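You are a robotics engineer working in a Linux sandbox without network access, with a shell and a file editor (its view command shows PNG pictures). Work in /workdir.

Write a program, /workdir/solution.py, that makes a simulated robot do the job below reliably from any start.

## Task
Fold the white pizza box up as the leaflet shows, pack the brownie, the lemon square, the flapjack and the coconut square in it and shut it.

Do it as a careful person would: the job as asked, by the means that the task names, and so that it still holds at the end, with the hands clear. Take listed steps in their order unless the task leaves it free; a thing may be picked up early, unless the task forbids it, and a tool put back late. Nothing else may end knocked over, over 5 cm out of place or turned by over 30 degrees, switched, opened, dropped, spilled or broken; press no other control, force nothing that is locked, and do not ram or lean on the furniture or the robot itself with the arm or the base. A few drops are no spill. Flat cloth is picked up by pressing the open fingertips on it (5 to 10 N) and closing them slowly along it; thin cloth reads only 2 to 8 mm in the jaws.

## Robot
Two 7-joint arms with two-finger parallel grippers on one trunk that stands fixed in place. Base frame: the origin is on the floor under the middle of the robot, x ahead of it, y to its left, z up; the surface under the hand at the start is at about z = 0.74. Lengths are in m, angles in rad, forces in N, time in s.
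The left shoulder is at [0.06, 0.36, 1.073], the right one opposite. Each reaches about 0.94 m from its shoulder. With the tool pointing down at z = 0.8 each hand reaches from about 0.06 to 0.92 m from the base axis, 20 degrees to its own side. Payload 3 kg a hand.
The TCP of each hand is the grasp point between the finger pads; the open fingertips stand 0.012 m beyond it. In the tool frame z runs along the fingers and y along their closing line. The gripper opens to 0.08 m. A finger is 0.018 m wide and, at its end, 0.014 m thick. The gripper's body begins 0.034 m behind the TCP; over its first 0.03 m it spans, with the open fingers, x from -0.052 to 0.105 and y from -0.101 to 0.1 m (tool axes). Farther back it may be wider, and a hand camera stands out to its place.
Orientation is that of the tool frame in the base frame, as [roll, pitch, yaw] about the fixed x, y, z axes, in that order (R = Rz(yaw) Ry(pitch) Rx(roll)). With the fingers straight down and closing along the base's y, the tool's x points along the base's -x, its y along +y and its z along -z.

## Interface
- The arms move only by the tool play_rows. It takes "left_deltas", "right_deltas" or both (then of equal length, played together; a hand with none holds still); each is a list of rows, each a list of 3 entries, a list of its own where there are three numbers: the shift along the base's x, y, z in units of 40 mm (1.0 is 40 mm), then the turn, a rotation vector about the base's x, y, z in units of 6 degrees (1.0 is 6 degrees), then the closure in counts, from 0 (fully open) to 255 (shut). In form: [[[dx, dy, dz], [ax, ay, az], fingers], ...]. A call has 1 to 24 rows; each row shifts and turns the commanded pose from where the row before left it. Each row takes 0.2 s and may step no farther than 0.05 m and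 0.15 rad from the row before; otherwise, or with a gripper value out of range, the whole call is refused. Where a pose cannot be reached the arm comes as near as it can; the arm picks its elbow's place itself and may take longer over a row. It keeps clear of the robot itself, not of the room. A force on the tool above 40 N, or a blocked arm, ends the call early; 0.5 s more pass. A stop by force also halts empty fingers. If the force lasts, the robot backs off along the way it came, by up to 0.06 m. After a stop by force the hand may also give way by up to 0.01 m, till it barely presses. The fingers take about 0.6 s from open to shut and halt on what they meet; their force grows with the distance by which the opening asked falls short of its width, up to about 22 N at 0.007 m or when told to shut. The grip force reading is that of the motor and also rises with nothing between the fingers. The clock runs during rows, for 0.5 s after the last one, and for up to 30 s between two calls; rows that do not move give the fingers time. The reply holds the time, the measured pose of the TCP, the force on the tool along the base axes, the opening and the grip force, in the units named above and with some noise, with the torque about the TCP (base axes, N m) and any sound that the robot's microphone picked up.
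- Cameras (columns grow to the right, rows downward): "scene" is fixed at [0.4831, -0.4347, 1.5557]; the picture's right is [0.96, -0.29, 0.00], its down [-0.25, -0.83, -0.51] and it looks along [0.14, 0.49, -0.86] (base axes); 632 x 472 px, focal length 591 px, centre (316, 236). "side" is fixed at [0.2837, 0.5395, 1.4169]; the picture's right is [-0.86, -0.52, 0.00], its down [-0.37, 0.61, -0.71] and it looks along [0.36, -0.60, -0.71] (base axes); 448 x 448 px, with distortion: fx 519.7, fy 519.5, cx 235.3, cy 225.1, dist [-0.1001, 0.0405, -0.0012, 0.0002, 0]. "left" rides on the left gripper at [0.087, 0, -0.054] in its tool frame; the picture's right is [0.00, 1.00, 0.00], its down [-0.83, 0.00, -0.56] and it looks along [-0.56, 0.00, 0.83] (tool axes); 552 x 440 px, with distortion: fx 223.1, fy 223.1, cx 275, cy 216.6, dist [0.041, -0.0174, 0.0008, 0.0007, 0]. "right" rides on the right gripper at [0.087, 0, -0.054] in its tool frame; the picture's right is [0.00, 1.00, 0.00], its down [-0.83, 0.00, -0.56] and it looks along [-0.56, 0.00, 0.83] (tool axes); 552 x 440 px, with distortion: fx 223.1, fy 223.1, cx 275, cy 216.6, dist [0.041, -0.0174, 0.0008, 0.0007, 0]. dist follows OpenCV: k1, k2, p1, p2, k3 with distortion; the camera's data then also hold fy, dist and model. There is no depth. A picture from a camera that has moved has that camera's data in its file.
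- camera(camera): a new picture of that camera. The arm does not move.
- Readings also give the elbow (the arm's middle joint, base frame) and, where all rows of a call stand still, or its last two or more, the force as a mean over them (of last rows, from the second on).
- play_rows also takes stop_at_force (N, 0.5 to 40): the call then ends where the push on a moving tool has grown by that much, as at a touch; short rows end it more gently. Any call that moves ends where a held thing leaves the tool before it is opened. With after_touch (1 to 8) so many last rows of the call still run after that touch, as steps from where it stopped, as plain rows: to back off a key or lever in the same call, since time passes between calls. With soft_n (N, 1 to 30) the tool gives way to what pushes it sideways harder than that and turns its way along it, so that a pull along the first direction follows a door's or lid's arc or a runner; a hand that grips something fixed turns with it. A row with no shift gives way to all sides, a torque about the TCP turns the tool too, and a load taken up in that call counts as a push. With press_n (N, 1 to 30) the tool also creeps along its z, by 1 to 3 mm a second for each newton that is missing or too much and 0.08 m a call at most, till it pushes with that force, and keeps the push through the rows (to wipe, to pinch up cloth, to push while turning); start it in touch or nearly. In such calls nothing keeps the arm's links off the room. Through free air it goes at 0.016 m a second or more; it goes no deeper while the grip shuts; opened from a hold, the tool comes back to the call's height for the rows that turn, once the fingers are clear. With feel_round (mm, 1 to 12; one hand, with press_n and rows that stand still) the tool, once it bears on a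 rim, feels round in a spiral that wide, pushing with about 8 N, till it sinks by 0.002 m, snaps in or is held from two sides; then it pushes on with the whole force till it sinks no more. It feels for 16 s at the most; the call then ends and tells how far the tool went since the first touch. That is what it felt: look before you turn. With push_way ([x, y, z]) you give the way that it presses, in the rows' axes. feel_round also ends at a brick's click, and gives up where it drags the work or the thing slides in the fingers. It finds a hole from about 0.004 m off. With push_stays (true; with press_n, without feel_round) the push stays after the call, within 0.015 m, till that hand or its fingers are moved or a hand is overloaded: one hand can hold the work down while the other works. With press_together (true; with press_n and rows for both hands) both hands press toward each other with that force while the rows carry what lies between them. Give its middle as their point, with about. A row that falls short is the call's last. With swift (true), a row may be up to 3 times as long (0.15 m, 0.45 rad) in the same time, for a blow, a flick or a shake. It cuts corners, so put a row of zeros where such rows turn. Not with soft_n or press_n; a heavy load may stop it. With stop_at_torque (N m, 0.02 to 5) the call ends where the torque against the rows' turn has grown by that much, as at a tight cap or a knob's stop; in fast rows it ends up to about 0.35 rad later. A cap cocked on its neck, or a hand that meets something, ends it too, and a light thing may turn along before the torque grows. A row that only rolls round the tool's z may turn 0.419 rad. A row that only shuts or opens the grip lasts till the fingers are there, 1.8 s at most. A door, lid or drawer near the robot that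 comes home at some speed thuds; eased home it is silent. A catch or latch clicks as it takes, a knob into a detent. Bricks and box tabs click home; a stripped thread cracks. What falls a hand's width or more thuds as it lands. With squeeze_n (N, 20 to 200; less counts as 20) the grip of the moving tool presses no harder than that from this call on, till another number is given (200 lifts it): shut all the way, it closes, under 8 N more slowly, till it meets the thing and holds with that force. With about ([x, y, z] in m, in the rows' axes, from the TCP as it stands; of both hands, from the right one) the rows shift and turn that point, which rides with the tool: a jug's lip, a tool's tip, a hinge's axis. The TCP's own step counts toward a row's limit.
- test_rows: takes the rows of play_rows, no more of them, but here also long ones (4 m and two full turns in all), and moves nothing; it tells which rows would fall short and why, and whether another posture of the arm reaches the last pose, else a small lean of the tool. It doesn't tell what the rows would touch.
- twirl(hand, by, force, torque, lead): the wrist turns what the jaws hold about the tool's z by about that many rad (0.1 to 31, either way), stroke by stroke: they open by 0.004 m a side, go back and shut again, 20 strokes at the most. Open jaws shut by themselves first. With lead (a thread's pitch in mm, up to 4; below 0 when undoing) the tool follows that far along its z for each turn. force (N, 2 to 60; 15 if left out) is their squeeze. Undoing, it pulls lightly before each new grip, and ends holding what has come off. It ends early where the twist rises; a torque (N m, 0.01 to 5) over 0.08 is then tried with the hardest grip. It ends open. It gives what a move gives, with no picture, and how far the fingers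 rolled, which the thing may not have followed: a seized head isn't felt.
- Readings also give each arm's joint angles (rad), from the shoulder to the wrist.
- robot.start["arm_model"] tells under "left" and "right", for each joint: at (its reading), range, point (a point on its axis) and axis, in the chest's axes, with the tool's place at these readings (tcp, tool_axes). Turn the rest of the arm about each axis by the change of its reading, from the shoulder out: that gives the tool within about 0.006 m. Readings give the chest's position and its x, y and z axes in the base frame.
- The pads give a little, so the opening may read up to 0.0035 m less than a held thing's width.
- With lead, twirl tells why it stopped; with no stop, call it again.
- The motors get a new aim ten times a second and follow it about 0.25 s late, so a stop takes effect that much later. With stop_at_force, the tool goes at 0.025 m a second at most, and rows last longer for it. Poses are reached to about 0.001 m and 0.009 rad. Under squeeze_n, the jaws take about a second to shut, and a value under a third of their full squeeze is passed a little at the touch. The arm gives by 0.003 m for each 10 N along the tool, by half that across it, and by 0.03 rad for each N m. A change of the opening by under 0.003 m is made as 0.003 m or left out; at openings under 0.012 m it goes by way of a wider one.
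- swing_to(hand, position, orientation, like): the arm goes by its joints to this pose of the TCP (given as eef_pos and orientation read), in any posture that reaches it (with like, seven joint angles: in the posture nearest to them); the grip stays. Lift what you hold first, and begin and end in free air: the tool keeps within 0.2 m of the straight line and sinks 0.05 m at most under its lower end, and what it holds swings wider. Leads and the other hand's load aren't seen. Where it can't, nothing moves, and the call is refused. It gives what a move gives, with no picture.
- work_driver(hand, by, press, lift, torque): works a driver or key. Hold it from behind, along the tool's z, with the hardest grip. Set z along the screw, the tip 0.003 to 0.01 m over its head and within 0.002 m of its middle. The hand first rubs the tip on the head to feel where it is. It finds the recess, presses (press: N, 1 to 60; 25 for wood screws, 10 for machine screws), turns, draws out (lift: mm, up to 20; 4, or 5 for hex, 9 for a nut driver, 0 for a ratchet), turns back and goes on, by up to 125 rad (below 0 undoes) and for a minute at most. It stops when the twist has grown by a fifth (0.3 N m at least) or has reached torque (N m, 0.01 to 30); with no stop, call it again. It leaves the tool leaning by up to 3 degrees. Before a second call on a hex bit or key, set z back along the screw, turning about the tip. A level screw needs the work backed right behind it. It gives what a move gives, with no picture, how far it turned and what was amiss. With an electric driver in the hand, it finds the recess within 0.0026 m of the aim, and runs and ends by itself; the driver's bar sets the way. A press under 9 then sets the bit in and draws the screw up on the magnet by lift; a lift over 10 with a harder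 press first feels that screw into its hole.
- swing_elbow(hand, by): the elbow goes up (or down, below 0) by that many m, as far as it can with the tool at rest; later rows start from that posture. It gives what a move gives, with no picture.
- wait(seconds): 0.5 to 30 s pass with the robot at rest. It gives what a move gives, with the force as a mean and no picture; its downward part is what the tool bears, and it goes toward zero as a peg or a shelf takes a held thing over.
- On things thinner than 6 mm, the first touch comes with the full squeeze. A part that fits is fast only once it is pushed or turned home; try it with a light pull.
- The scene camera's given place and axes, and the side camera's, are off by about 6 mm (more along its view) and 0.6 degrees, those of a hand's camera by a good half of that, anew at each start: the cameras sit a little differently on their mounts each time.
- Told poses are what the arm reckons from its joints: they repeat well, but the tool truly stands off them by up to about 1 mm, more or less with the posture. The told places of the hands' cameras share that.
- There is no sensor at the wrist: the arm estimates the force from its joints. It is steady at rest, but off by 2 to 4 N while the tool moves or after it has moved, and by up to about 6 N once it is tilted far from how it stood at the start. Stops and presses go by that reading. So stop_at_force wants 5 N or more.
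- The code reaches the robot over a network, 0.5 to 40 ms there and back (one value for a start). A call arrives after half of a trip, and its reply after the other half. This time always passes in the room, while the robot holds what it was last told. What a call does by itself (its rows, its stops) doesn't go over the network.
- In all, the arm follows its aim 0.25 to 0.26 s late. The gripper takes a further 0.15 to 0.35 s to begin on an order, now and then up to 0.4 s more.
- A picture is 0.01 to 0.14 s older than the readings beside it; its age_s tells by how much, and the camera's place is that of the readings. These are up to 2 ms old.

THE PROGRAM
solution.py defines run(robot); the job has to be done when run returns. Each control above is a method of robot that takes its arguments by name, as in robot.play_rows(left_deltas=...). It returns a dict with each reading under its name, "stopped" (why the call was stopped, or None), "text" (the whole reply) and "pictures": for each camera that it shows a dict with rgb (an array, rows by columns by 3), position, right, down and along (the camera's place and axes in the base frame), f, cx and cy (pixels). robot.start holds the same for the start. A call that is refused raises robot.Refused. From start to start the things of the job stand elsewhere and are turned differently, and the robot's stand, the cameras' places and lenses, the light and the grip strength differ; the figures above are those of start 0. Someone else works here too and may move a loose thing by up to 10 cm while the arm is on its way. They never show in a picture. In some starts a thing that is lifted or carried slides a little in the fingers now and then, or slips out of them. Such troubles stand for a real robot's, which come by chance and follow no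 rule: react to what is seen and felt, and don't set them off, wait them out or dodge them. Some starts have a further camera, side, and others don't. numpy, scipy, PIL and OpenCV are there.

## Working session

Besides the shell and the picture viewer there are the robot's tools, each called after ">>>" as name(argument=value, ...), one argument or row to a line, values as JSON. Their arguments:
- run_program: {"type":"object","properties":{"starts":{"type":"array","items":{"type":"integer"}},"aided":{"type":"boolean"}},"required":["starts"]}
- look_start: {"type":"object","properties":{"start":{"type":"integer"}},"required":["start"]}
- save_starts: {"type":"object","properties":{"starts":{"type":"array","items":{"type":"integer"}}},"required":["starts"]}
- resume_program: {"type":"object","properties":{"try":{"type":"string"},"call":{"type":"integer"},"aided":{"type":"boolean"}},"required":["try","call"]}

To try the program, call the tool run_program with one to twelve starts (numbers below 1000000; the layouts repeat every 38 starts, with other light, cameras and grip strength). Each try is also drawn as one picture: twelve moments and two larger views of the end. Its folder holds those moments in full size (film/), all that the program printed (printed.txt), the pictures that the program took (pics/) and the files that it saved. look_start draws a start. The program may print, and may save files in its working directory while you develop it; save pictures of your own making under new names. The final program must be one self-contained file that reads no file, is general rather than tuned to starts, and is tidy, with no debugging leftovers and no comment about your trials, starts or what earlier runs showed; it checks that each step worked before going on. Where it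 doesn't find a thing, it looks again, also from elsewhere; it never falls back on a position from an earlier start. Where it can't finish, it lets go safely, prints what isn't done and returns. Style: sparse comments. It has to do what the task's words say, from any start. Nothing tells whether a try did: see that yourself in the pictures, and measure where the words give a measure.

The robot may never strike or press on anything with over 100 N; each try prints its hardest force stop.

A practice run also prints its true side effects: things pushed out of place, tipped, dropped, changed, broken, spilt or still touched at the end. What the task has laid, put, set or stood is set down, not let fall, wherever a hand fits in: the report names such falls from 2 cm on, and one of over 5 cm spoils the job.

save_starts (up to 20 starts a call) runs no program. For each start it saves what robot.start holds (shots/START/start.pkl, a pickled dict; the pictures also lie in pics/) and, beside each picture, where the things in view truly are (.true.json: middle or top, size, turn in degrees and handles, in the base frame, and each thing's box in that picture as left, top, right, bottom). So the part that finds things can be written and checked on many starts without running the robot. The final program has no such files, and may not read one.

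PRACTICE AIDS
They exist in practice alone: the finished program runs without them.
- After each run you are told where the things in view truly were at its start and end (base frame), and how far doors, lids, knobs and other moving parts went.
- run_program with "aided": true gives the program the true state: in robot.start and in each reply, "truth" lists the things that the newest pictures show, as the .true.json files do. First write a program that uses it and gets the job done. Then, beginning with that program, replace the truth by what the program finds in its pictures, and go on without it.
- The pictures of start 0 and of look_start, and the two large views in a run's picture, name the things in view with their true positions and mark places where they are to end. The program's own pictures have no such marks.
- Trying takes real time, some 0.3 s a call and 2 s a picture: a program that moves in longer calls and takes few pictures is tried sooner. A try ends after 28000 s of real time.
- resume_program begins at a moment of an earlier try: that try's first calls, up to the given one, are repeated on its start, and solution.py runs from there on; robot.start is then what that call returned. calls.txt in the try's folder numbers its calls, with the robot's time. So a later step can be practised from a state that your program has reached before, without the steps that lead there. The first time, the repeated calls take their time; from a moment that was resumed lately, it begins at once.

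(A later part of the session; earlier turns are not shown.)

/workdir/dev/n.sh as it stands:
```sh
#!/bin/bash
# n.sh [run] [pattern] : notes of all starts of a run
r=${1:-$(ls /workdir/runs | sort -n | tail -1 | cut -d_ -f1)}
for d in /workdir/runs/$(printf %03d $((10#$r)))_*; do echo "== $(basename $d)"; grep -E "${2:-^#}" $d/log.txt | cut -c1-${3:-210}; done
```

```bash
cd /workdir; cat src/see.py; cat dev/c.sh dev/l.sh; ls runs | tail -20
```

```text
TABLE = 0.74


def blank_panels():
    """Name: (parent, point of the crease, direction when flat, convex outline) for each panel."""
    def band(half, first, last):
        return [(-half, first), (half, first), (half, last), (-half, last)]

    panels = {'floor': (None, (0, 0), EY, band(0.0817, -0.0867, 0.0867)),
              'front': ('floor', (0, 0.0867), EY, band(0.0817, 0.0867, 0.1347)),
              'top': ('front', (0, 0.1347), EY, band(0.078, 0.1347, 0.1413)),
              'inner': ('top', (0, 0.1413), EY, band(0.078, 0.1413, 0.1865)),
              'back': ('floor', (0, -0.0867), -EY, band(0.0817, -0.0867, -0.1347)),
              'lid': ('back', (0, -0.1347), -EY, band(0.077, -0.1347, -0.2976)),
              'flap': ('lid', (0, -0.2976), -EY, [(-0.072, -0.2976), (0.072, -0.2976), (0.061, -0.3376), (-0.061, -0.3376)])}
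    for where, side in (('near', -1), ('far', 1)):
        parts = {'side': ('floor', (0.0817, 0), side * EX, [(0.0817, -0.083), (0.1297, -0.083), (0.1297, 0.083), (0.0817, 0.083)]),
                 'front ear': (where + ' side', (0, 0.083), EY,
                               [(0.0845, 0.083), (0.128, 0.083), (0.128, 0.123), (0.118, 0.1425), (0.0845, 0.1425)]),
                 'back ear': (where + ' side', (0, -0.083), -EY,
                              [(0.0845, -0.083), (0.128, -0.083), (0.128, -0.119), (0.118, -0.138), (0.0845, -0.138)]),
                 'tab': ('inner', (0, 0.1865), EY, [(0.027, 0.1865), (0.060, 0.1865), (0.060, 0.1898), (0.027, 0.1898)]),
                 'wing': ('lid', (0.077, 0), side * EX,
                          [(0.077, -0.139), (0.094, -0.147), (0.1015, -0.157), (0.117, -0.184), (0.117, -0.276), (0.077, -0.290)])}
        for name, (parent, crease, out, outline) in parts.items():
            panels[f'{where} {name}'] = parent, (side * crease[0], crease[1]), out, [(side * x, y) for x, y in outline]
    return panels


class Blank:
    """The shape of the box, with points spread along the edges of its panels."""

    def __init__(self):
        self.panels = blank_panels()
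        self.names = list(self.panels)
        self.bounds, points, normals, owners = [], [], [], []
        for index, (*_, outline) in enumerate(self.panels.values()):
            corners = np.column_stack([outline, np.full(len(outline), CARD / 2)])
            bounds = []
            for first, last in zip(corners, np.roll(corners, -1, 0)):
                length = np.linalg.norm(last - first)
                normal = np.cross(last - first, EZ) / length
                normal *= np.sign(normal @ (first - corners.mean(0)))
                bounds.append((*normal, normal @ first))
                count = int(length / 0.007)
                points += [first + (last - first) * (part + 0.5) / count for part in range(count)]
                normals += [normal] * count
                owners += [index] * count
            self.bounds.append(np.array(bounds))
        self.points, self.normals, self.owners = np.array(points), np.array(normals), np.array(owners)
        self.cut = ~self.covers(self.points + 0.001 * self.normals)
        self.rim = ~self.covers(self.points + 0.005 * self.normals)

    def covers(self, points, margin=0.0):
        return np.any([(points @ bounds[:, :3].T < bounds[:, 3] + margin).all(-1) for bounds in self.bounds], 0)

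    def fold(self, angles):
        """The turn and shift of each panel."""
        placed = {None: (np.eye(3), np.zeros(3))}
        for name, (parent, crease, out, _) in self.panels.items():
            spin, shift = placed[parent]
            if angles.get(name):
                own, crease = turn(vec(out[1], -out[0], 0), angles[name]), vec(*crease, CARD / 2)
                spin, shift = spin @ own, shift + spin @ (crease - own @ crease)
            placed[name] = spin, shift
        return [np.array([placed[name][part] for name in self.names]) for part in (0, 1)]

    def first_hit(self, folded, eye, points):
        """How far along the way from the eye to each point the nearest panel lies."""
        nearest = np.full(len(points), np.inf)
        for spin, shift, bounds in zip(*folded, self.bounds):
            start, ways = (eye - shift) @ spin, (points - eye) @ spin
            parts = (CARD / 2 - start[2]) / np.where(np.abs(ways[:, 2]) > 1e-9, ways[:, 2], 1e-9)
            inside = ((start + parts[:, None] * ways) @ bounds[:, :3].T < bounds[:, 3]).all(1)
            nearest = np.where(inside & (parts > 0), np.minimum(nearest, parts), nearest)
        return nearest

    def place(self, folded, picked, points):
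        owners = self.owners[picked]
        return np.einsum('nij,nj->ni', folded[0][owners], points) + folded[1][owners]

    def edges(self, folded, eye):
        """The edge points that show as card against something else: indices, and places when flat."""
        spins = folded[0][self.owners]
        points = self.place(folded, slice(None), self.points)
        outward, sight = np.einsum('nij,nj->ni', spins, self.normals), eye - points
        sight /= np.linalg.norm(sight, axis=1)[:, None]
        facing = (spins[:, :, 2] * sight).sum(1)
        face = points + CARD / 2 * np.sign(facing)[:, None] * spins[:, :, 2]
        shown = (self.first_hit(folded, eye, points - 0.001 * outward) > 0.99) & (np.abs(facing) > 0.2)
        brown = self.cut & ((outward * sight).sum(1) > 0.5) & (points[:, 2] > 0.008)
        free = np.isinf(self.first_hit(folded, eye, face + 0.005 * outward)) & (self.cut | (points[:, 2] > 0.008))
        picked = np.flatnonzero(shown & (brown | free))
        return picked, self.points[picked] + CARD / 2 * np.sign(facing[picked])[:, None] * EZ


BLANK = Blank()


def frame(place, mirrored):
    """The axes and origin of the work frame for a box at (x, y, yaw)."""
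    return turn(EZ, place[2]) @ np.diag([1.0, -1.0 if mirrored else 1.0, 1.0]), vec(*place[:2], TABLE)


def sample(image, pixels):
    columns, rows = np.moveaxis(pixels, -1, 0)
    return ndimage.map_coordinates(image, [rows, columns], order=1, mode='nearest')


class View:
    """A picture of a hand camera."""

    def __init__(self, picture, arm, mount, opening=0.08):
        self.picture, self.arm, self.sway = picture, arm, np.zeros(3)
        self.told = np.column_stack([picture[key] for key in ('right', 'down', 'along')])
        self.set_mount(mount)
        self.rgb = cv2.GaussianBlur(picture['rgb'].astype(np.float32), (0, 0), 0.7)
        red, green, blue = np.moveaxis(np.log(self.rgb + 4), 2, 0)
        self.colours = np.dstack([green - red, green - blue, (red + green + blue) / 3])
        self.pale = np.minimum(np.minimum(red, green), blue) - (green - red)
        rows, columns = np.indices(red.shape)
        x, y = np.abs(columns - picture['cx']) / picture['f'], (rows - picture['cy']) / picture['f']
        self.clear = (y < np.where(x > (opening / 2 - 0.005) / 0.105, 0.25, 0.82)).astype(np.float32)
        self.clear[:4] = self.clear[:, :4] = self.clear[:, -4:] = 0
        self.tints = self.card = None

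    def set_mount(self, mount):
        self.eye = np.array(self.picture['position']) + self.told @ mount[:3] + self.sway
        self.axes = self.told @ Rotation.from_rotvec(mount[3:]).as_matrix()

    def set_white(self, white):
        """Gives each pixel its colour against the card's, and its likeness to card."""
        self.tints = self.colours - white
        alike = np.clip(1.25 - np.hypot(self.tints[..., 0], 0.6 * self.tints[..., 1]) / 0.085, 0, 1)
        glare = np.clip((self.rgb.min(2) - 222) / 15, 0, 1)
        self.card = np.maximum(alike * np.clip((self.tints[..., 2] + 1.3) / 0.4, 0, 1), glare)

    def project(self, points):
        x, y, depth = np.moveaxis((points - self.eye) @ self.axes, -1, 0)
        x, y = (np.clip(value / np.maximum(depth, 0.01), -1.6, 1.6) for value in (x, y))
        k1, k2, p1, p2, k3 = self.picture.get('dist', np.zeros(5))
        square = x * x + y * y
        scale = 1 + square * (k1 + square * (k2 + square * k3))
        x, y = x * scale + 2 * p1 * x * y + p2 * (square + 2 * x * x), y * scale + p1 * (square + 2 * y * y) + 2 * p2 * x * y
        return np.stack([self.picture['f'] * x + self.picture['cx'],
                         self.picture.get('fy', self.picture['f']) * y + self.picture['cy']], -1)

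    def locate(self, pixel, height):
        """Roughly the point at this height over the table that a pixel shows."""
        ray = self.axes @ vec(*(pixel - vec(self.picture['cx'], self.picture['cy'])), self.picture['f'])
        return self.eye + ray * (TABLE + height - self.eye[2]) / min(ray[2], -1)

    def shows(self, pixels):
        return sample(self.clear, pixels) > 0.99

    def colour_at(self, points):
        pixels = self.project(points)
        return np.column_stack([sample(self.colours[..., part], pixels[self.shows(pixels)]) for part in range(3)])


STEP = 0.004
GRID = np.stack(np.meshgrid(np.arange(0.1, 1.2, STEP), np.arange(-0.95, 0.95, STEP), indexing='ij'), -1)


def plan_view(view, image, height=0.0):
    """The image as laid out on a level plane, with NaN where the view doesn't show it."""
    pixels = view.project(np.dstack([GRID, np.full(GRID.shape[:2], TABLE + height)]))
    return np.where(view.shows(pixels), sample(image, pixels), np.nan)


class Box:
    """Where the box is and how far its creases are folded, as the pictures show."""

    def __init__(self):
        self.place, self.mirrored = vec(0.6, 0, 0), False
        self.angles = dict.fromkeys(BLANK.names, 0.0)
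        self.mounts = {'left': np.zeros(6), 'right': np.zeros(6)}
        self.whites, self.fixed = {}, set()

    def to_base(self, points, place=None):
        axes, origin = frame(self.place if place is None else place, self.mirrored)
        return origin + points @ axes.T

    def to_work(self, points):
        axes, origin = frame(self.place, self.mirrored)
        return (points - origin) @ axes

    def search(self, views, yaws, mirrorings):
        """Tries the box's outline all over the table."""
        plans = [ndimage.uniform_filter(np.nan_to_num(plan, nan=-1e3), 2)
                 for plan in (plan_view(view, view.pale) for view in views)]
        first, size = np.round((vec(0.4, -0.5) - GRID[0, 0]) / STEP).astype(int), (100, 250)
        folded, best = BLANK.fold(self.angles), -np.inf
        outlines = []
        for view in views:
            eye = self.to_work(view.eye)
            picked, flat = BLANK.edges(folded, eye)
            picked, flat = picked[BLANK.rim[picked]][::2], flat[BLANK.rim[picked]][::2]
            pair = np.array([BLANK.place(folded, picked, flat + off * BLANK.normals[picked]) for off in (-0.007, 0.007)])
            outlines.append(eye + (pair - eye) * eye[2] / (eye[2] - pair[..., 2:]))
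        for mirrored in mirrorings:
            for yaw in yaws:
                score = np.zeros(size)
                for plan, outline in zip(plans, outlines):
                    cells = first + np.round((outline @ frame((0, 0, yaw), mirrored)[0].T)[..., :2] / STEP).astype(int)
                    for pair in cells.transpose(1, 0, 2):
                        inside, outside = (plan[row:row + size[0], column:column + size[1]] for row, column in pair)
                        if inside.shape == outside.shape == size:
                            score += np.clip(inside - outside, -0.3, 0.3) * (np.minimum(inside, outside) > 0)
                if score.max() > best:
                    best, cell = score.max(), first + np.unravel_index(score.argmax(), size)
                    self.place, self.mirrored = vec(*GRID[tuple(cell)], yaw), mirrored

    def learn_white(self, views):
        """Takes each camera's white from the flat blank."""
        spots = self.to_base(np.array([(x, y, CARD) for x in np.linspace(-0.06, 0.06, 7) for y in np.linspace(-0.27, 0.15, 22)]))
        for arm in self.mounts:
            colours = np.vstack([view.colour_at(spots) for view in views if view.arm == arm])
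            if len(colours) < 20:
                colours = np.vstack([view.colour_at(spots) for view in views])
            self.whites[arm] = np.median(colours[colours[:, 2] <= np.percentile(colours[:, 2], 70)], 0)
        for view in views:
            view.set_white(self.whites[view.arm])

    def outline(self):
        """Points on the edges that lie low, in the work frame."""
        points = BLANK.place(BLANK.fold(self.angles), slice(None), BLANK.points)
        return points[(points[:, 2] < 0.035) & (BLANK.rim | (np.abs(points[:, 0]) > 0.08))][::2]

    def cover(self, view):
        """The pixels that the box takes up, and a few more."""
        mask = np.zeros(view.clear.shape, np.uint8)
        for spin, shift, (*_, outline) in zip(*BLANK.fold(self.angles), BLANK.panels.values()):
            corners = view.project(self.to_base(shift + np.column_stack([outline, np.full(len(outline), CARD / 2)]) @ spin.T))
            cv2.fillConvexPoly(mask, np.round(corners).astype(np.int32), 1)
        return cv2.dilate(mask, np.ones((5, 5), np.uint8))

    def edges(self, view, folded):
        """The edge points that a view should show, with their pixels and outward normals."""
        picked, flat = BLANK.edges(folded, self.to_work(view.eye))
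        normals = BLANK.normals[picked]
        pixels, along, out = (view.project(self.to_base(BLANK.place(folded, picked, flat + off)))
                              for off in (0, 0.001 * np.cross(normals, EZ), 0.001 * normals))
        across = (along - pixels)[:, ::-1] * vec(1, -1)
        across *= (np.sign((across * (out - pixels)).sum(1)) / (np.linalg.norm(across, axis=1) + 1e-9))[:, None]
        shown = view.shows(pixels)
        return picked[shown], flat[shown], pixels[shown], across[shown]

    def contrast(self, views, angles):
        """For each edge point that should show, how clearly it does."""
        folded, found = BLANK.fold(angles), []
        for view in views:
            pixels, across = self.edges(view, folded)[2:]
            inside, outside = ([sample(view.card, pixels + side * off * across) for off in (1.5, 3)] for side in (-1, 1))
            found.append(np.max(inside, 0) - np.min(outside, 0))
        return np.concatenate(found)

    def still_there(self, view):
        expected, (_, picked, *_) = self.matches(view, BLANK.fold(self.angles), 6)
        print('# there', len(picked), expected, file=LOG)
        return len(picked) >= 0.0 * expected

    def scan(self, views, options):
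        """Takes the one of these sets of angles that fits best."""
        self.angles.update(max(options, key=lambda option: (self.contrast(views, {**self.angles, **option}) - 0.4).sum()))

    def matches(self, view, folded, reach):
        """The edge points that a view should show, each with the nearest edge in the picture."""
        picked, flat, pixels, across = self.edges(view, folded)
        offsets = np.arange(-reach - 3, reach + 3.1, 0.5)
        lines, middles = pixels[:, None] + offsets[:, None] * across[:, None], offsets[2:-2]
        card = sample(view.card, lines)
        drop = (card[:, :-4] - card[:, 4:]) * (np.abs(middles) <= reach)
        peak = middles[(drop * (1 - 0.4 * np.abs(middles) / reach)).argmax(1)]
        rgb = np.array([sample(view.rgb[..., part], lines) for part in range(3)])
        weights = ((rgb[..., :-4] - rgb[..., 4:]) ** 2).sum(0) * (np.abs(middles - peak[:, None]) < 2.1) + 1e-9
        targets = pixels + (weights @ middles / weights.sum(1))[:, None] * across
        good = drop.max(1) > 0.3
        return len(picked), (view, picked[good], flat[good], targets[good], across[good])

    def refine(self, views, reach, calibrate=False):
        """Draws the model onto the nearest edges; tells what share of it then lies on one."""
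        expected, matches = zip(*[self.matches(view, BLANK.fold(self.angles), reach) for view in views])
        names = [name for name, angle in self.angles.items() if angle and name not in self.fixed]
        arms = list(self.mounts) if calibrate else []
        # Value, expected value and spread of all that is fitted; a view's sway stands for the arm's own errors.
        parts = [(self.place, self.place, vec(0.02, 0.02, 6))]
        parts += [(vec(self.angles[name]), vec(self.angles[name]), vec(2.0)) for name in names]
        parts += [(view.sway, np.zeros(3), np.full(3, 0.0005)) for view in views]
        parts += [(self.mounts[arm], np.zeros(6), np.repeat([0.003, 0.004], 3)) for arm in arms]
        start, prior, spread = map(np.concatenate, zip(*parts))
        cuts = np.cumsum([len(part[0]) for part in parts])[:-1]

        def misses(steps):
            values = iter(np.split(prior + steps * spread, cuts))
            self.place = next(values)
            self.angles.update({name: next(values)[0] for name in names})
            for view in views:
                view.sway = next(values)
            self.mounts.update({arm: next(values) for arm in arms})
            folded, out = BLANK.fold(self.angles), []
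            for view, picked, flat, targets, across in matches:
                view.set_mount(self.mounts[view.arm])
                out.append(((view.project(self.to_base(BLANK.place(folded, picked, flat))) - targets) * across).sum(1))
            return np.concatenate(out)

        def robust(steps):
            off, scale = misses(steps), max(reach / 6, 0.5)
            return np.concatenate([np.sign(off) * np.sqrt(np.log1p((off / scale) ** 2)), steps])

        fit = optimize.least_squares(robust, (start - prior) / spread, max_nfev=8)
        return (np.abs(misses(fit.x)) < 1.5).sum() / max(sum(expected), 1)
#!/bin/bash
/workdir/dev/n.sh "$1" "${2:-^# .*(CAKE|slide|grip|EXC|TROUBLE|pair)}" 200 | sed -E 's/ +/ /g; s/box\[.*//; s/\[ /[/g; s/ \]/]/g; s/([0-9]\.[0-9])[0-9]{2,}/\1/g'
#!/bin/bash
# l.sh RUN START FIRST LAST [width] [extra sed]
awk -v a=$3 -v b=$4 '($1+0>=a && $1+0<=b)' /workdir/runs/$(printf %03d $1)_start$2/log.txt | sed -E "s/ +box\[/ b[/; s/ +/ /g; s/\[ /[/g; s/\/[a-z_]+ / /; s/stopped in row ([0-9]+).*limit at ([0-9]+ N).* b\[/STOP r\1 \2 b[/; ${6:-s/bE[NF]=[0-9.]* //g; s/wing.=[0-9.]* //g}" | cut -c1-${5:-200}
066_start2
066_start21
066_start25
066_start28
066_start4
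067_start4
068_start28
069_start14
069_start2
069_start28
069_start45
069_start50
069_start67
070_start45
071_start2
071_start21
071_start28
071_start4
071_start41
071_start47
```

```bash
cd /workdir; for s in 28 41 47 21; do echo "== $s"; grep -n -B3 -A1 'TROUBLE' runs/071_start$s/log.txt | sed -E "s/ +box\[/ b[/; s/ +/ /g; s/\[ /[/g; s/bE[NF]=[0-9.]* //g" | cut -c1-420 | head -24; done
```

```text
== 28
81-91 158s roll_front/make_tray F[-0. 72.6 12.3] e[0. 0. 0.] F[1.4 -2.5 0.6] o27.2 (b z46.1 F[6 -1 28]) stopped in row 5 (right hand): the held thing left the tool; the commanded pose is now the measured one b[0 0 1] 2 t0 front=90 inner=134 top=18 fEF=90 fEN=90 sideF=92 sideN=92 
82-# 91 rolled b[0 0 1] 2 t0 front=90 inner=134 top=18 fEF=90 fEN=90 sideF=92 sideN=92 
83-92 159s make_tray/attempt B[1. -82.4 48.4] e[0. 0.1 0. ] F[2.2 -0.9 5.1] o79.3 (f z12.3 F[-1 -2 1]) b[-1 0 1] 1 t0 front=90 inner=134 top=18 fEF=90 fEN=90 sideF=89 sideN=89 
84:# 92 TROUBLE make_tray left hand out of reach, approached as far as the arm can: row 1 (row 1: the arm would meet the other arm; short by 0.006 m and 0.017 rad) b[-1 0 1] 1 t0 front=90 inner=134 top=18 fEF=90 fEN=90 sideF=89 sideN=89 
85-93 160s withdraw/attempt B[1.4 -82.9 65.2] e[0. 0. 0.] F[-0.6 0.3 -2.1] o79.7 (f z12.3 F[0 -1 1]) b[0 0 1] 1 t0 front=90 inner=134 top=18 fEF=90 fEN=90 sideF=89 sideN=89 
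--
98-112 192s push_side/raise_sides F[145.6 83.9 50.9] e[0.2 0.4 0.1] F[-2.2 -0.8 0.1] o0.0 (b z2.9 F[-1 -1 28]) b[-1 1 2] -1 t0 fEN=85 sideN=54 inner=77 top=6 
99-113 195s push_side/raise_sides F[54.7 85.2 58.2] e[11. 2.2 16.4] F[21.7 3.8 30.4] o0.0 (b z3.1 F[-4 -4 27]) b[-24 2 1] -8 t0 fEN=97 sideN=58 inner=81 top=9 front=55 
100-114 196s press/push_side F[53.3 85.8 59.4] e[0. 0. 0.] F[-0.9 -0.3 5.6] o0.0 (b z3.5 F[-1 -1 3]) stopped in row 2 (left hand): the force on the tool passed its limit at 40 N (the readings are from after the stop); the commanded pose is now the measured one b[-27 2 2] -9 t0 fEN=98 sideN=56 inner=77 top=9 front=52 
101:# 114 TROUBLE make_tray stopped in row 2 (left hand): the force on the tool passed its limit at 40 N (the readings are from after the stop); the commanded pose is now the measured one b[-27 2 2] -9 t0 fEN=98 sideN=56 inner=77 top=9 front=52 
102-115 199s withdraw/attempt B[-2.8 -149.8 98.9] e[-0. 0. 0.] F[-0.4 0.8 -1. ] o79.7 (f z59.3 F[-1 -1 6]) b[-27 2 2] -9 t0 fEN=99 sideN=56 inner=77 top=9 front=52 
--
109-125 215s push_side/raise_sides F[144.7 82.4 51.1] e[-0.3 -0.3 0.2] F[-1.9 -0.6 2.3] o0.0 (b z3.3 F[2 -1 28]) b[-2 1 2] -9 t0 fEN=88 sideN=54 inner=77 top=9 
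110-126 218s push_side/raise_sides F[54.2 84.6 57.8] e[10.5 1.6 16. ] F[18.4 1.6 31.8] o0.0 (b z3.1 F[-2 -2 28]) b[-24 2 1] -16 t0 fEN=100 sideN=59 inner=82 top=9 front=56 
111-127 219s press/push_side F[53.7 84.4 59.2] e[0. 0. 0.] F[-2.4 -1. 5.2] o0.0 (b z3.6 F[1 0 2]) stopped in row 2 (left hand): the force on the tool passed its limit at 40 N (the readings are from after the stop); the commanded pose is now the measured one b[-27 1 2] -17 t0 fEN=103 sideN=56 inner=77 top=9 front=52 
112:# 127 TROUBLE make_tray stopped in row 2 (left hand): the force on the tool passed its limit at 40 N (the readings are from after the stop); the commanded pose is now the measured one b[-27 1 2] -17 t0 fEN=103 sideN=56 inner=77 top=9 front=52 
113-128 222s withdraw/attempt B[-2.4 -150. 99.3] e[-0.2 -0.2 -0.3] F[1.5 0.3 -2.8] o79.7 (f z59.1 F[-2 -2 5]) b[-27 1 2] -17 t0 fEN=103 sideN=56 inner=77 top=9 front=52 
--
120-138 238s press/hold_down B[-0.3 -150.5 3.3] e[4. 1.1 0.7] F[0.7 -2.3 24.1] o79.8 (f z90.2 F[-1 1 -1]) b[-2 1 2] -17 t0 fEN=88 sideN=54 inner=77 top=9 
121-139 239s push_side/raise_sides F[144.8 83. 50.9] e[-0.2 0. 0.1] F[-0.5 -2.4 -0.8] o0.0 (b z3.3 F[0 -3 27]) b[-2 1 2] -17 t0 fEN=88 sideN=54 inner=77 top=9 
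122-140 243s push_side/raise_sides F[53.2 83. 59.1] e[0. 0. 0.] F[-1.8 0.2 6.2] o0.0 (b z3.5 F[1 -2 3]) stopped in row 15 (left hand): the force on the tool passed its limit at 40 N (the readings are from after the stop); the commanded pose is now the measured one b[-27 2 2] -25 t0 fEN=99 sideN=57 inner=77 top=9 front=52 
123:# 140 TROUBLE make_tray stopped in row 15 (left hand): the force on the tool passed its limit at 40 N (the readings are from after the stop); the commanded pose is now the measured one b[-27 2 2] -25 t0 fEN=99 sideN=57 inner=77 top=9 front=52 
124-141 245s withdraw/attempt B[-2.1 -149.9 99. ] e[-0.1 -0.2 -0.5] F[0.3 -0.5 -0.9] o79.7 (f z59.0 F[-1 0 6]) b[-27 2 2] -25 t0 fEN=100 sideN=57 inner=77 top=9 front=52 
== 41
59-71 123s push_side/raise_sides F[45.3 80.1 46.7] e[1.6 -2.9 4.9] F[1.9 -1.2 7. ] o0.0 (b z3.1 F[1 2 27]) b[-1 -1 1] -172 t0 fEF=90 sideF=92 
60-72 124s press/push_side F[45.3 80.1 46.6] e[2.5 -3.6 4.8] F[0.1 1.4 14.6] o0.0 (b z3.1 F[2 2 27]) b[-1 -1 1] -172 t0 fEF=90 sideF=92 
61-74 128s push_side/raise_sides F[-128. 81.1 87.7] e[0. 0. 0.] F[-0.7 -0.3 -0.9] o0.0 (b z3.1 F[1 2 28]) b[-1 -1 2] -172 t0 fEN=89 
62:# 74 TROUBLE make_tray left hand out of reach, approached as far as the arm can: row 7 (row 7: the arm would meet the other arm; short by 0.016 m and 0.0 rad) b[-1 -1 2] -172 t0 fEN=89 
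63-75 131s withdraw/attempt B[-3.9 -150.5 86.2] e[-0. -0. 0.] F[0.7 -0.4 -1.8] o79.4 (f z87.6 F[-1 -1 0]) b[-3 -1 2] -172 t0 fEN=89 
--
76-92 162s push_side/raise_sides F[-46.1 82.1 47.1] e[-2.4 -0.9 5.3] F[-5.6 3.2 8.5] o0.0 (b z3.0 F[1 0 28]) b[0 0 1] -172 t0 fEN=90 sideN=92 
77-93 163s press/push_side F[-46. 82.1 47. ] e[-1.4 -1.8 5.2] F[-6. 4.3 15.8] o0.0 (b z3.0 F[2 0 28]) b[0 0 1] -172 t0 fEN=90 sideN=92 
78-94 165s push_side/raise_sides B[36.8 -99.1 91.4] e[0. 0. 0.] F[-0.2 0. -0.2] o79.4 (f z46.7 F[-4 1 14]) b[1 0 1] -172 t0 fEN=90 sideN=92 fEF=88 sideF=53 
79:# 94 TROUBLE make_tray right hand out of reach, approached as far as the arm can: row 5 (row 5: the arm would meet the other arm; short by 0.022 m and 0.0 rad) b[1 0 1] -172 t0 fEN=90 sideN=92 fEF=88 sideF=53 
80-95 166s withdraw/attempt F[-44.5 81.7 46.8] e[0. 0. 0.] F[-3. 1. 10.9] o0.0 (b z91.6 F[0 1 0]) b[1 0 1] -172 t0 fEN=90 sideN=92 fEF=88 sideF=53 
--
86-106 180s views_from/look F[-19.6 89.9 169.7] e[0.2 -0.1 -0.1] F[-0.2 0.1 0.2] o79.8 B[-20.5 -190. 170.1] e[-0.3 0. 0.1] F[0.3 0.6 -0.8] o79.4 b[0 0 2] -174 t0 fEN=88 fEF=88 sideN=53 
87-# 108 LOOK ['near side', 'far side', 'front', 'near side', 'far side'] 180s share 0.85 err [0.3 -0.3 -0.2] {'inner': '4/-0'} [27 25 130] [23 -22 131]
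88-109 185s raise_sides/make_tray B[0.7 -149.5 85.5] e[0. 0. 0.] F[-1.3 -0.6 0.1] o79.4 F[131.5 84.2 93.9] e[0. 0. 0.] F[-0.3 -0.2 -0.7] o0.0 b[0 0 2] -174 t0 fEF=88 sideF=53 
89:# 109 TROUBLE make_tray left hand out of reach, approached as far as the arm can: row 11 (row 11: the arm is stretched; short by 0.01 m and 0.087 rad) b[0 0 2] -174 t0 fEF=88 sideF=53 
90-112 190s views_from/look F[-20.8 90.2 170.1] e[-0.4 0.1 0.1] F[-0.7 0.9 0.9] o79.4 B[-20.4 -190. 170.2] e[-0.2 -0. 0.1] F[0.8 0.7 0.9] o79.4 b[0 0 2] -174 t0 fEN=88 fEF=88 sideN=53 
91-# 114 LOOK ['near side', 'far side', 'front', 'near side', 'far side'] 190s share 0.83 err [0.4 0.1 -0.2] {'inner': '4/-0'} [25 23 130] [23 -20 130]
92-115 196s raise_sides/make_tray B[-0.2 -150.4 85.6] e[0. 0. 0.] F[-0.5 1.5 -0.1] o79.4 F[131.9 84.6 93.1] e[-0. -0. 0.] F[-0.3 0. -0.2] o0.0 b[0 0 2] -174 t0 fEF=88 sideF=53 
93:# 115 TROUBLE make_tray left hand out of reach, approached as far as the arm can: row 11 (row 11: the arm is stretched; short by 0.009 m and 0.07 rad) b[0 0 2] -174 t0 fEF=88 sideF=53 
94-118 199s views_from/look F[115.6 84.5 170.1] e[0. 0. 0.] F[-0.4 0.1 -0.1] o80.2 B[-3.1 -157.7 169.7] e[0. 0. 0.] F[-0. 0.9 0.3] o79.4 b[0 0 2] -174 t0 fEF=88 sideF=53 
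== 47
9-14 23s lift_edge/fold_ear B[-116.7 -8.5 28.4] e[-0.8 -0.8 0.2] F[0.2 -0.9 -0.8] o50.2 (f z3.2 F[-4 1 28]) b[-2 1 1] 157 t0 
10-# 15 pressed b[-2 1 1] 157 t0 
11-16 26s fold_ear/attempt B[-126.1 -26.7 73.2] e[0. 0. 0.] F[-0.6 2.8 -0.9] o50.0 (f z3.2 F[-3 2 27]) b[-2 1 1] 157 t0 
12:# 16 TROUBLE fold_ear right hand out of reach, approached as far as the arm can: row 3 (row 3: the arm would meet the other arm; short by 0.003 m and 0.0 rad) b[-2 1 1] 157 t0 
13-17 27s withdraw/attempt B[-126.2 -26.3 73. ] e[0. 0. 0.] F[-0.7 2.9 -0.8] o50.0 (f z3.2 F[-4 2 28]) b[-2 1 1] 157 t0 
--
62-75 133s push_side/raise_sides F[43. 81.5 48.7] e[-0.7 -1.5 6.9] F[-5.9 2.4 14.1] o0.0 (b z3.2 F[2 1 28]) b[-3 1 1] -172 t0 fEF=92 sideF=89 
63-76 134s press/push_side F[42.9 81.6 48.6] e[-0.8 -1.4 6.8] F[-6. 2.5 14. ] o0.0 (b z3.2 F[2 1 28]) b[-3 1 1] -172 t0 fEF=92 sideF=89 
64-78 138s push_side/raise_sides F[-67.6 83.2 91.1] e[0. 0. 0.] F[0.2 2. 2.8] o0.0 (b z3.2 F[1 1 29]) b[-3 1 2] -172 t0 fEN=89 
65:# 78 TROUBLE make_tray left hand out of reach, approached as far as the arm can: row 6 (row 6: the arm would meet the other arm; short by 0.038 m and 0.0 rad) b[-3 1 2] -172 t0 fEN=89 
66-79 141s withdraw/attempt B[-4.9 -149.2 87.7] e[0. -0. 0.] F[0.6 2.5 0.2] o79.7 (f z91.1 F[1 2 2]) b[-4 1 2] -172 t0 fEN=89 
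--
73-89 159s push_side/raise_sides F[46.9 82.4 46.9] e[3.2 -0.6 5.1] F[5.6 0.3 9.2] o0.0 (b z3.1 F[5 1 29]) b[-1 2 1] -172 t0 fEF=89 sideF=92 
74-90 160s press/push_side F[46.8 82.4 46.7] e[3.7 -1.1 4.9] F[4.4 -0.1 13.9] o0.0 (b z3.1 F[5 1 29]) b[-1 2 1] -172 t0 fEF=89 sideF=92 
75-92 164s push_side/raise_sides F[-81.5 82.4 89.8] e[0. 0. 0.] F[0.8 1.7 3.3] o0.0 (b z3.2 F[6 1 27]) b[-1 2 2] -172 t0 fEN=89 
76:# 92 TROUBLE make_tray left hand out of reach, approached as far as the arm can: row 6 (row 6: the arm would meet the other arm; short by 0.026 m and 0.0 rad) b[-1 2 2] -172 t0 fEN=89 
77-93 167s withdraw/attempt B[-3.8 -150.7 88.4] e[-0. -0. 0.] F[-1.3 1.8 -1.2] o79.7 (f z89.7 F[1 2 3]) b[-3 2 2] -172 t0 fEN=89 
--
85-104 186s push_side/raise_sides F[47.5 82.5 46.8] e[3.8 -0.5 5. ] F[5.7 4.8 9.1] o0.0 (b z3.1 F[4 1 29]) b[-1 1 1] -172 t0 fEF=89 sideF=92 
86-105 188s press/push_side F[47.4 82.5 46.8] e[4.3 -1. 5. ] F[6.5 3.6 13.9] o0.0 (b z3.1 F[4 1 29]) b[-1 1 1] -172 t0 fEF=89 sideF=92 
87-107 192s push_side/raise_sides F[-100.5 82.8 88.8] e[0. 0. 0.] F[-0.1 0.2 1.4] o0.0 (b z3.1 F[3 1 29]) b[-1 1 2] -172 t0 fEN=89 
88:# 107 TROUBLE make_tray left hand out of reach, approached as far as the arm can: row 6 (row 6: the arm would meet the other arm; short by 0.006 m and 0.0 rad) b[-1 1 2] -172 t0 fEN=89 
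89-108 195s withdraw/attempt B[-3.7 -150.4 87.6] e[-0. -0. -0.] F[0.8 1.3 -0.9] o79.7 (f z88.4 F[-1 0 1]) b[-3 1 2] -172 t0 fEN=89 
--
== 21
131-144 247s bend_rim/attempt F[-82.8 -71.8 143. ] e[0. 0. 0.] F[0.5 4.5 1.2] o2.9 (b z5.2 F[1 -3 26]) b[0 -30 126] -179 t15 flap=30 sideN=89 lid=-6 back=-10 fEN=90 wingN=17 inner=100 top=80 
132-145 248s bend_rim/attempt B[-4.4 -311. 33.9] e[-0.1 0.2 2.9] F[-1. -2. -1.] o50.1 (f z142.6 F[-2 1 0]) b[-1 -33 123] -180 t15 flap=12 sideN=89 lid=-3 wingN=17 back=-4 fEN=90 inner=100 top=80 
133-146 250s bend_rim/attempt F[-82.2 -37.6 27.6] e[-0. -2.6 -0.4] F[-0.2 -0.4 1.5] o39.8 (b z33.8 F[0 -1 -1]) b[1 -1 2] -180 t0 sideN=89 flap=12 fEN=90 wingN=17 inner=100 wingF=1 top=80 
134:# 146 TROUBLE bend_rim left hand out of reach, approached as far as the arm can: row 9 (row 9: the arm would meet the other arm; short by 0.018 m and 0.017 rad) b[1 -1 2] -180 t0 sideN=89 flap=12 fEN=90 wingN=17 inner=100 wingF=1 top=80 
135-147 252s withdraw/attempt B[-4.4 -311.5 100.4] e[-0. -0.1 0.2] F[2.1 -3.9 0.2] o50.1 (f z27.8 F[0 -1 2]) b[1 -1 2] -180 t0 sideN=89 flap=12 fEN=90 inner=100 top=80 front=90 
--
236-259 415s set_cake_down/move_cake B[-41.2 -21. 10.1] e[0.8 1. 0.1] F[-1.6 -6.1 1.8] o46.5 (f z260.1 F[1 1 0]) b[0 0 1] -180 t0 sideN=89 fEN=90 inner=100 front=90 top=79 sideF=88 fEF=90 
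237-260 416s let_cake_go/move_cake B[-41.1 -21. 10. ] e[0.9 1. 0. ] F[-1.4 -6.1 0.7] o54.7 (f z260.1 F[1 1 0]) b[0 0 1] -180 t0 sideN=89 fEN=90 inner=100 front=90 top=79 sideF=88 fEF=90 
238-261 417s let_cake_go/move_cake B[-41.5 -21.2 74.8] e[0.3 0.4 -0.1] F[-1.9 -3.4 -1.2] o54.7 (f z260.0 F[1 1 0]) b[0 0 1] -180 t0 sideN=89 top=79 fEN=90 inner=100 front=90 sideF=88 fEF=90 
239:# 262 TROUBLE the lemon square is not where it was b[0 0 1] -180 t0 flap=57 wingN=96 fEN=90 front=90 sideN=89 top=79 wingF=95 inner=100 fEF=90 sideF=88 
240-263 419s withdraw/pack B[-41.1 -20.9 100. ] e[0.2 0.1 0. ] F[-1. -4.8 1. ] o54.7 (f z260.0 F[1 1 0]) b[0 0 1] -180 t0 sideN=89 top=79 fEN=90 inner=100 front=90 sideF=88 fEF=90 
```

```bash
cd /workdir; grep -h -o "[^']*would meet[^']*" runs/*/log.txt | sed -E 's/[0-9]+(\.[0-9]+)?/N/g' | sort | uniq -c | sort -rn | head
```

```text
      4 )] <run_path>.Trouble: right hand out of reach, approached as far as the arm can: row N (row N: the arm would meet the other arm; short by N m and N rad)
      4 # N TROUBLE make_tray left hand out of reach, approached as far as the arm can: row N (row N: the arm would meet the other arm; short by N m and N rad) box[-N  N  N] -N tN fEN=N bEF=N bEN=N 
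      2 )] <run_path>.Trouble: left hand out of reach, approached as far as the arm can: row N (row N: the arm would meet the other arm; short by N m and N rad)
      2 # left hand would fall short: row N (row N: the arm would meet the other arm; short by N m and N rad; no clear posture reaches the last pose from here; it does with the tool turned by [N, N, -N] rad about the base axes)
      2 # N TROUBLE fold_rim left hand out of reach, approached as far as the arm can: row N (row N: the arm would meet the other arm; short by N m and N rad) box[N N N] N tN wingF=N flap=N bEF=N bEN=N wingN=N sideF=N sideN=N inner=N 
      2 #    raise N N left hand would fall short: row N, N (row N: the arm would meet the other arm; short by N m and N rad
      1 left hand would fall short: row N (row N: the arm would meet the other arm; short by N m and N rad; no clear posture reaches the last pose from here; it does with the tool turned by [-N, -N, N] rad about the base axes)
      1 left hand out of reach, approached as far as the arm can: row N (row N: the arm would meet the other arm; short by N m and N rad)
      1 <run_path>.Trouble: left hand out of reach, approached as far as the arm can: row N (row N: the arm would meet the other arm; short by N m and N rad)
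      1 # N TROUBLE make_tray right hand out of reach, approached as far as the arm can: row N (row N: the arm would meet the other arm; short by N m and N rad) box[N N N] -N tN fEN=N bEF=N sideN=N bEN=N fEF=N sideF=N 
```

```bash
cd /workdir; nproc; for s in 47 41 28 21; do echo == $s; grep -E 'LOOK|BLANK|room' runs/071_start$s/log.txt | sed -E "s/ +box\[.*//; s/ +/ /g; s/\[ /[/g; s/share.*\} //; s/\['near side.*'\]/../" | cut -c1-130 | head -14; done; python3 -c "
import pickle,numpy as np
np.set_printoptions(precision=3,suppress=True)
d=pickle.load(open('shots/0/start.pkl','rb'))
m=d['arm_model']
for a in ('left','right'):
    print(a, m[a].keys() if isinstance(m[a],dict) else type(m[a]))
print(m['left'])
"
```

```text
2
== 47
# 9 BLANK 10s [26 21 129] [13 -35 139]
# 24 LOOK ['near back ear'] 36s [26 22 129] [13 -41 139]
# 30 room [595.8 -152.6 -22.9] [596. -142. 8.] [-68.4 14.7] 4
# 37 LOOK [] 60s [23 22 131] [20 -25 135]
# 37 room [596.2 -142.4 7.9] [596. -142. 8.] [14. 14.7] 4
# 47 LOOK ['far back ear'] 81s [24 23 132] [20 -19 132]
# 58 LOOK ['near front ear'] 101s [23 22 132] [20 -16 130]
# 70 LOOK ['far front ear'] 122s [24 23 132] [20 -16 129]
# 84 LOOK .. 147s [22 20 131] [20 -25 135]
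# 98 LOOK .. 173s [22 21 132] [20 -24 135]
# 114 LOOK .. 202s [23 22 132] [19 -26 135]
# 129 LOOK .. 229s [23 22 132] [19 -26 135]
== 41
# 10 BLANK 10s [26 19 126] [19 -36 137]
# 21 LOOK ['near back ear'] 32s [26 19 127] [19 -26 136]
# 26 room [628.2 -179.5 -7.9] [652. -94. 8.] [-100. -20.] 4
# 33 LOOK [] 50s [24 22 130] [23 -22 132]
# 33 room [651.5 -93.9 8.1] [652. -94. 8.] [-20. -20.] 4
# 44 LOOK ['far back ear'] 71s [25 23 130] [22 -17 128]
# 55 LOOK ['near front ear'] 91s [25 23 131] [22 -16 128]
# 65 LOOK ['far front ear'] 111s [25 24 131] [22 -15 126]
# 81 LOOK .. 138s [25 23 131] [23 -20 130]
# 108 LOOK .. 180s [27 25 130] [23 -22 131]
# 114 LOOK .. 190s [25 23 130] [23 -20 130]
# 120 LOOK .. 199s [35 21 104] [24 -23 131]
== 28
# 9 BLANK 8s [21 -29 136] [22 31 136]
# 20 LOOK ['near back ear'] 30s [21 -29 136] [23 35 135]
# 25 room [599.6 -16.1 -6.2] [572. -150. 0.] [-12. 20.] 4
# 31 LOOK [] 48s [17 -33 138] [23 30 134]
# 31 room [572.4 -149. 0.4] [572. -150. 0.] [36. 20.] 4
# 43 LOOK ['far back ear'] 69s [17 -34 138] [23 31 134]
# 54 LOOK ['near front ear'] 90s [16 -29 137] [24 32 134]
# 66 LOOK ['far front ear'] 110s [14 -22 136] [24 32 134]
# 107 LOOK .. 179s [14 -34 139] [22 27 135]
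# 121 LOOK .. 206s [14 -33 139] [21 26 135]
# 135 LOOK .. 229s [12 -38 139] [20 24 134]
# 148 LOOK .. 252s [10 -40 140] [20 25 134]
== 21
# 10 BLANK 11s [19 28 136] [16 -33 138]
# 20 LOOK ['near back ear'] 32s [19 28 136] [18 -38 138]
# 25 room [555.6 -13.5 -3.5] [548. -150. 0.] [-58.4 20. ] 4
# 32 LOOK [] 51s [21 23 133] [15 -36 139]
# 32 room [549.1 -149.3 -0.1] [548. -150. 0.] [20. 20.] 4
# 43 LOOK ['far back ear'] 72s [22 23 133] [15 -41 138]
# 54 LOOK ['near front ear'] 92s [22 24 133] [15 -39 139]
# 65 LOOK ['far front ear'] 113s [22 24 133] [15 -39 139]
# 115 LOOK [] 196s [22 23 133] [15 -39 139]
# 120 room [548.2 -148.7 0.1] [580. -38. 0.] [-72. 20.] 4
# 126 LOOK [] 215s [21 27 135] [16 -25 136]
# 126 room [579.2 -37.7 0.1] [580. -38. 0.] [20. 20.] 4
# 139 LOOK ['near wing'] 237s [21 27 135] [13 -13 129]
# 153 LOOK ['flap'] 260s [21 28 135] [16 -25 136]
left dict_keys(['at', 'range', 'point', 'axis', 'slides', 'tcp', 'tool_axes'])
right dict_keys(['at', 'range', 'point', 'axis', 'slides', 'tcp', 'tool_axes'])
{'at': [0.04625, 0.04328, 0.06248, 2.01586, -0.00227, 1.08263, 0.10926], 'range': [[-2.86234, 2.86234], [-1.72788, 1.72788], [-2.86234, 2.86234], [0.10472, 3.03687], [-2.86234, 2.86234], [-0.57596, 3.12414], [-3.64774, 2.07694]], 'point': [[0.06, 0.36, 0.0], [0.06, 0.36, 0.0], [0.0736, 0.3594, 0.3157], [0.1556, 0.3504, 0.3121], [0.5311, 0.3091, 0.2049], [0.5311, 0.3091, 0.2049], [0.6186, 0.2994, 0.0979]], 'axis': [[0.0, 0.0, -1.0], [0.0462, 0.9989, 0.0], [-0.0432, 0.002, -0.9991], [0.1085, 0.9941, -0.0027], [-0.8778, 0.0971, 0.4691], [0.1096, 0.994, -0.0007], [0.0002, 0.0007, 1.0]], 'slides': [False, False, False, False, False, False, False], 'tcp': [0.6186, 0.2993, -0.0021], 'tool_axes': [[-1.0, 0.0006, 0.0002], [0.0006, 1.0, -0.0007], [-0.0002, -0.0007, -1.0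]]}
```

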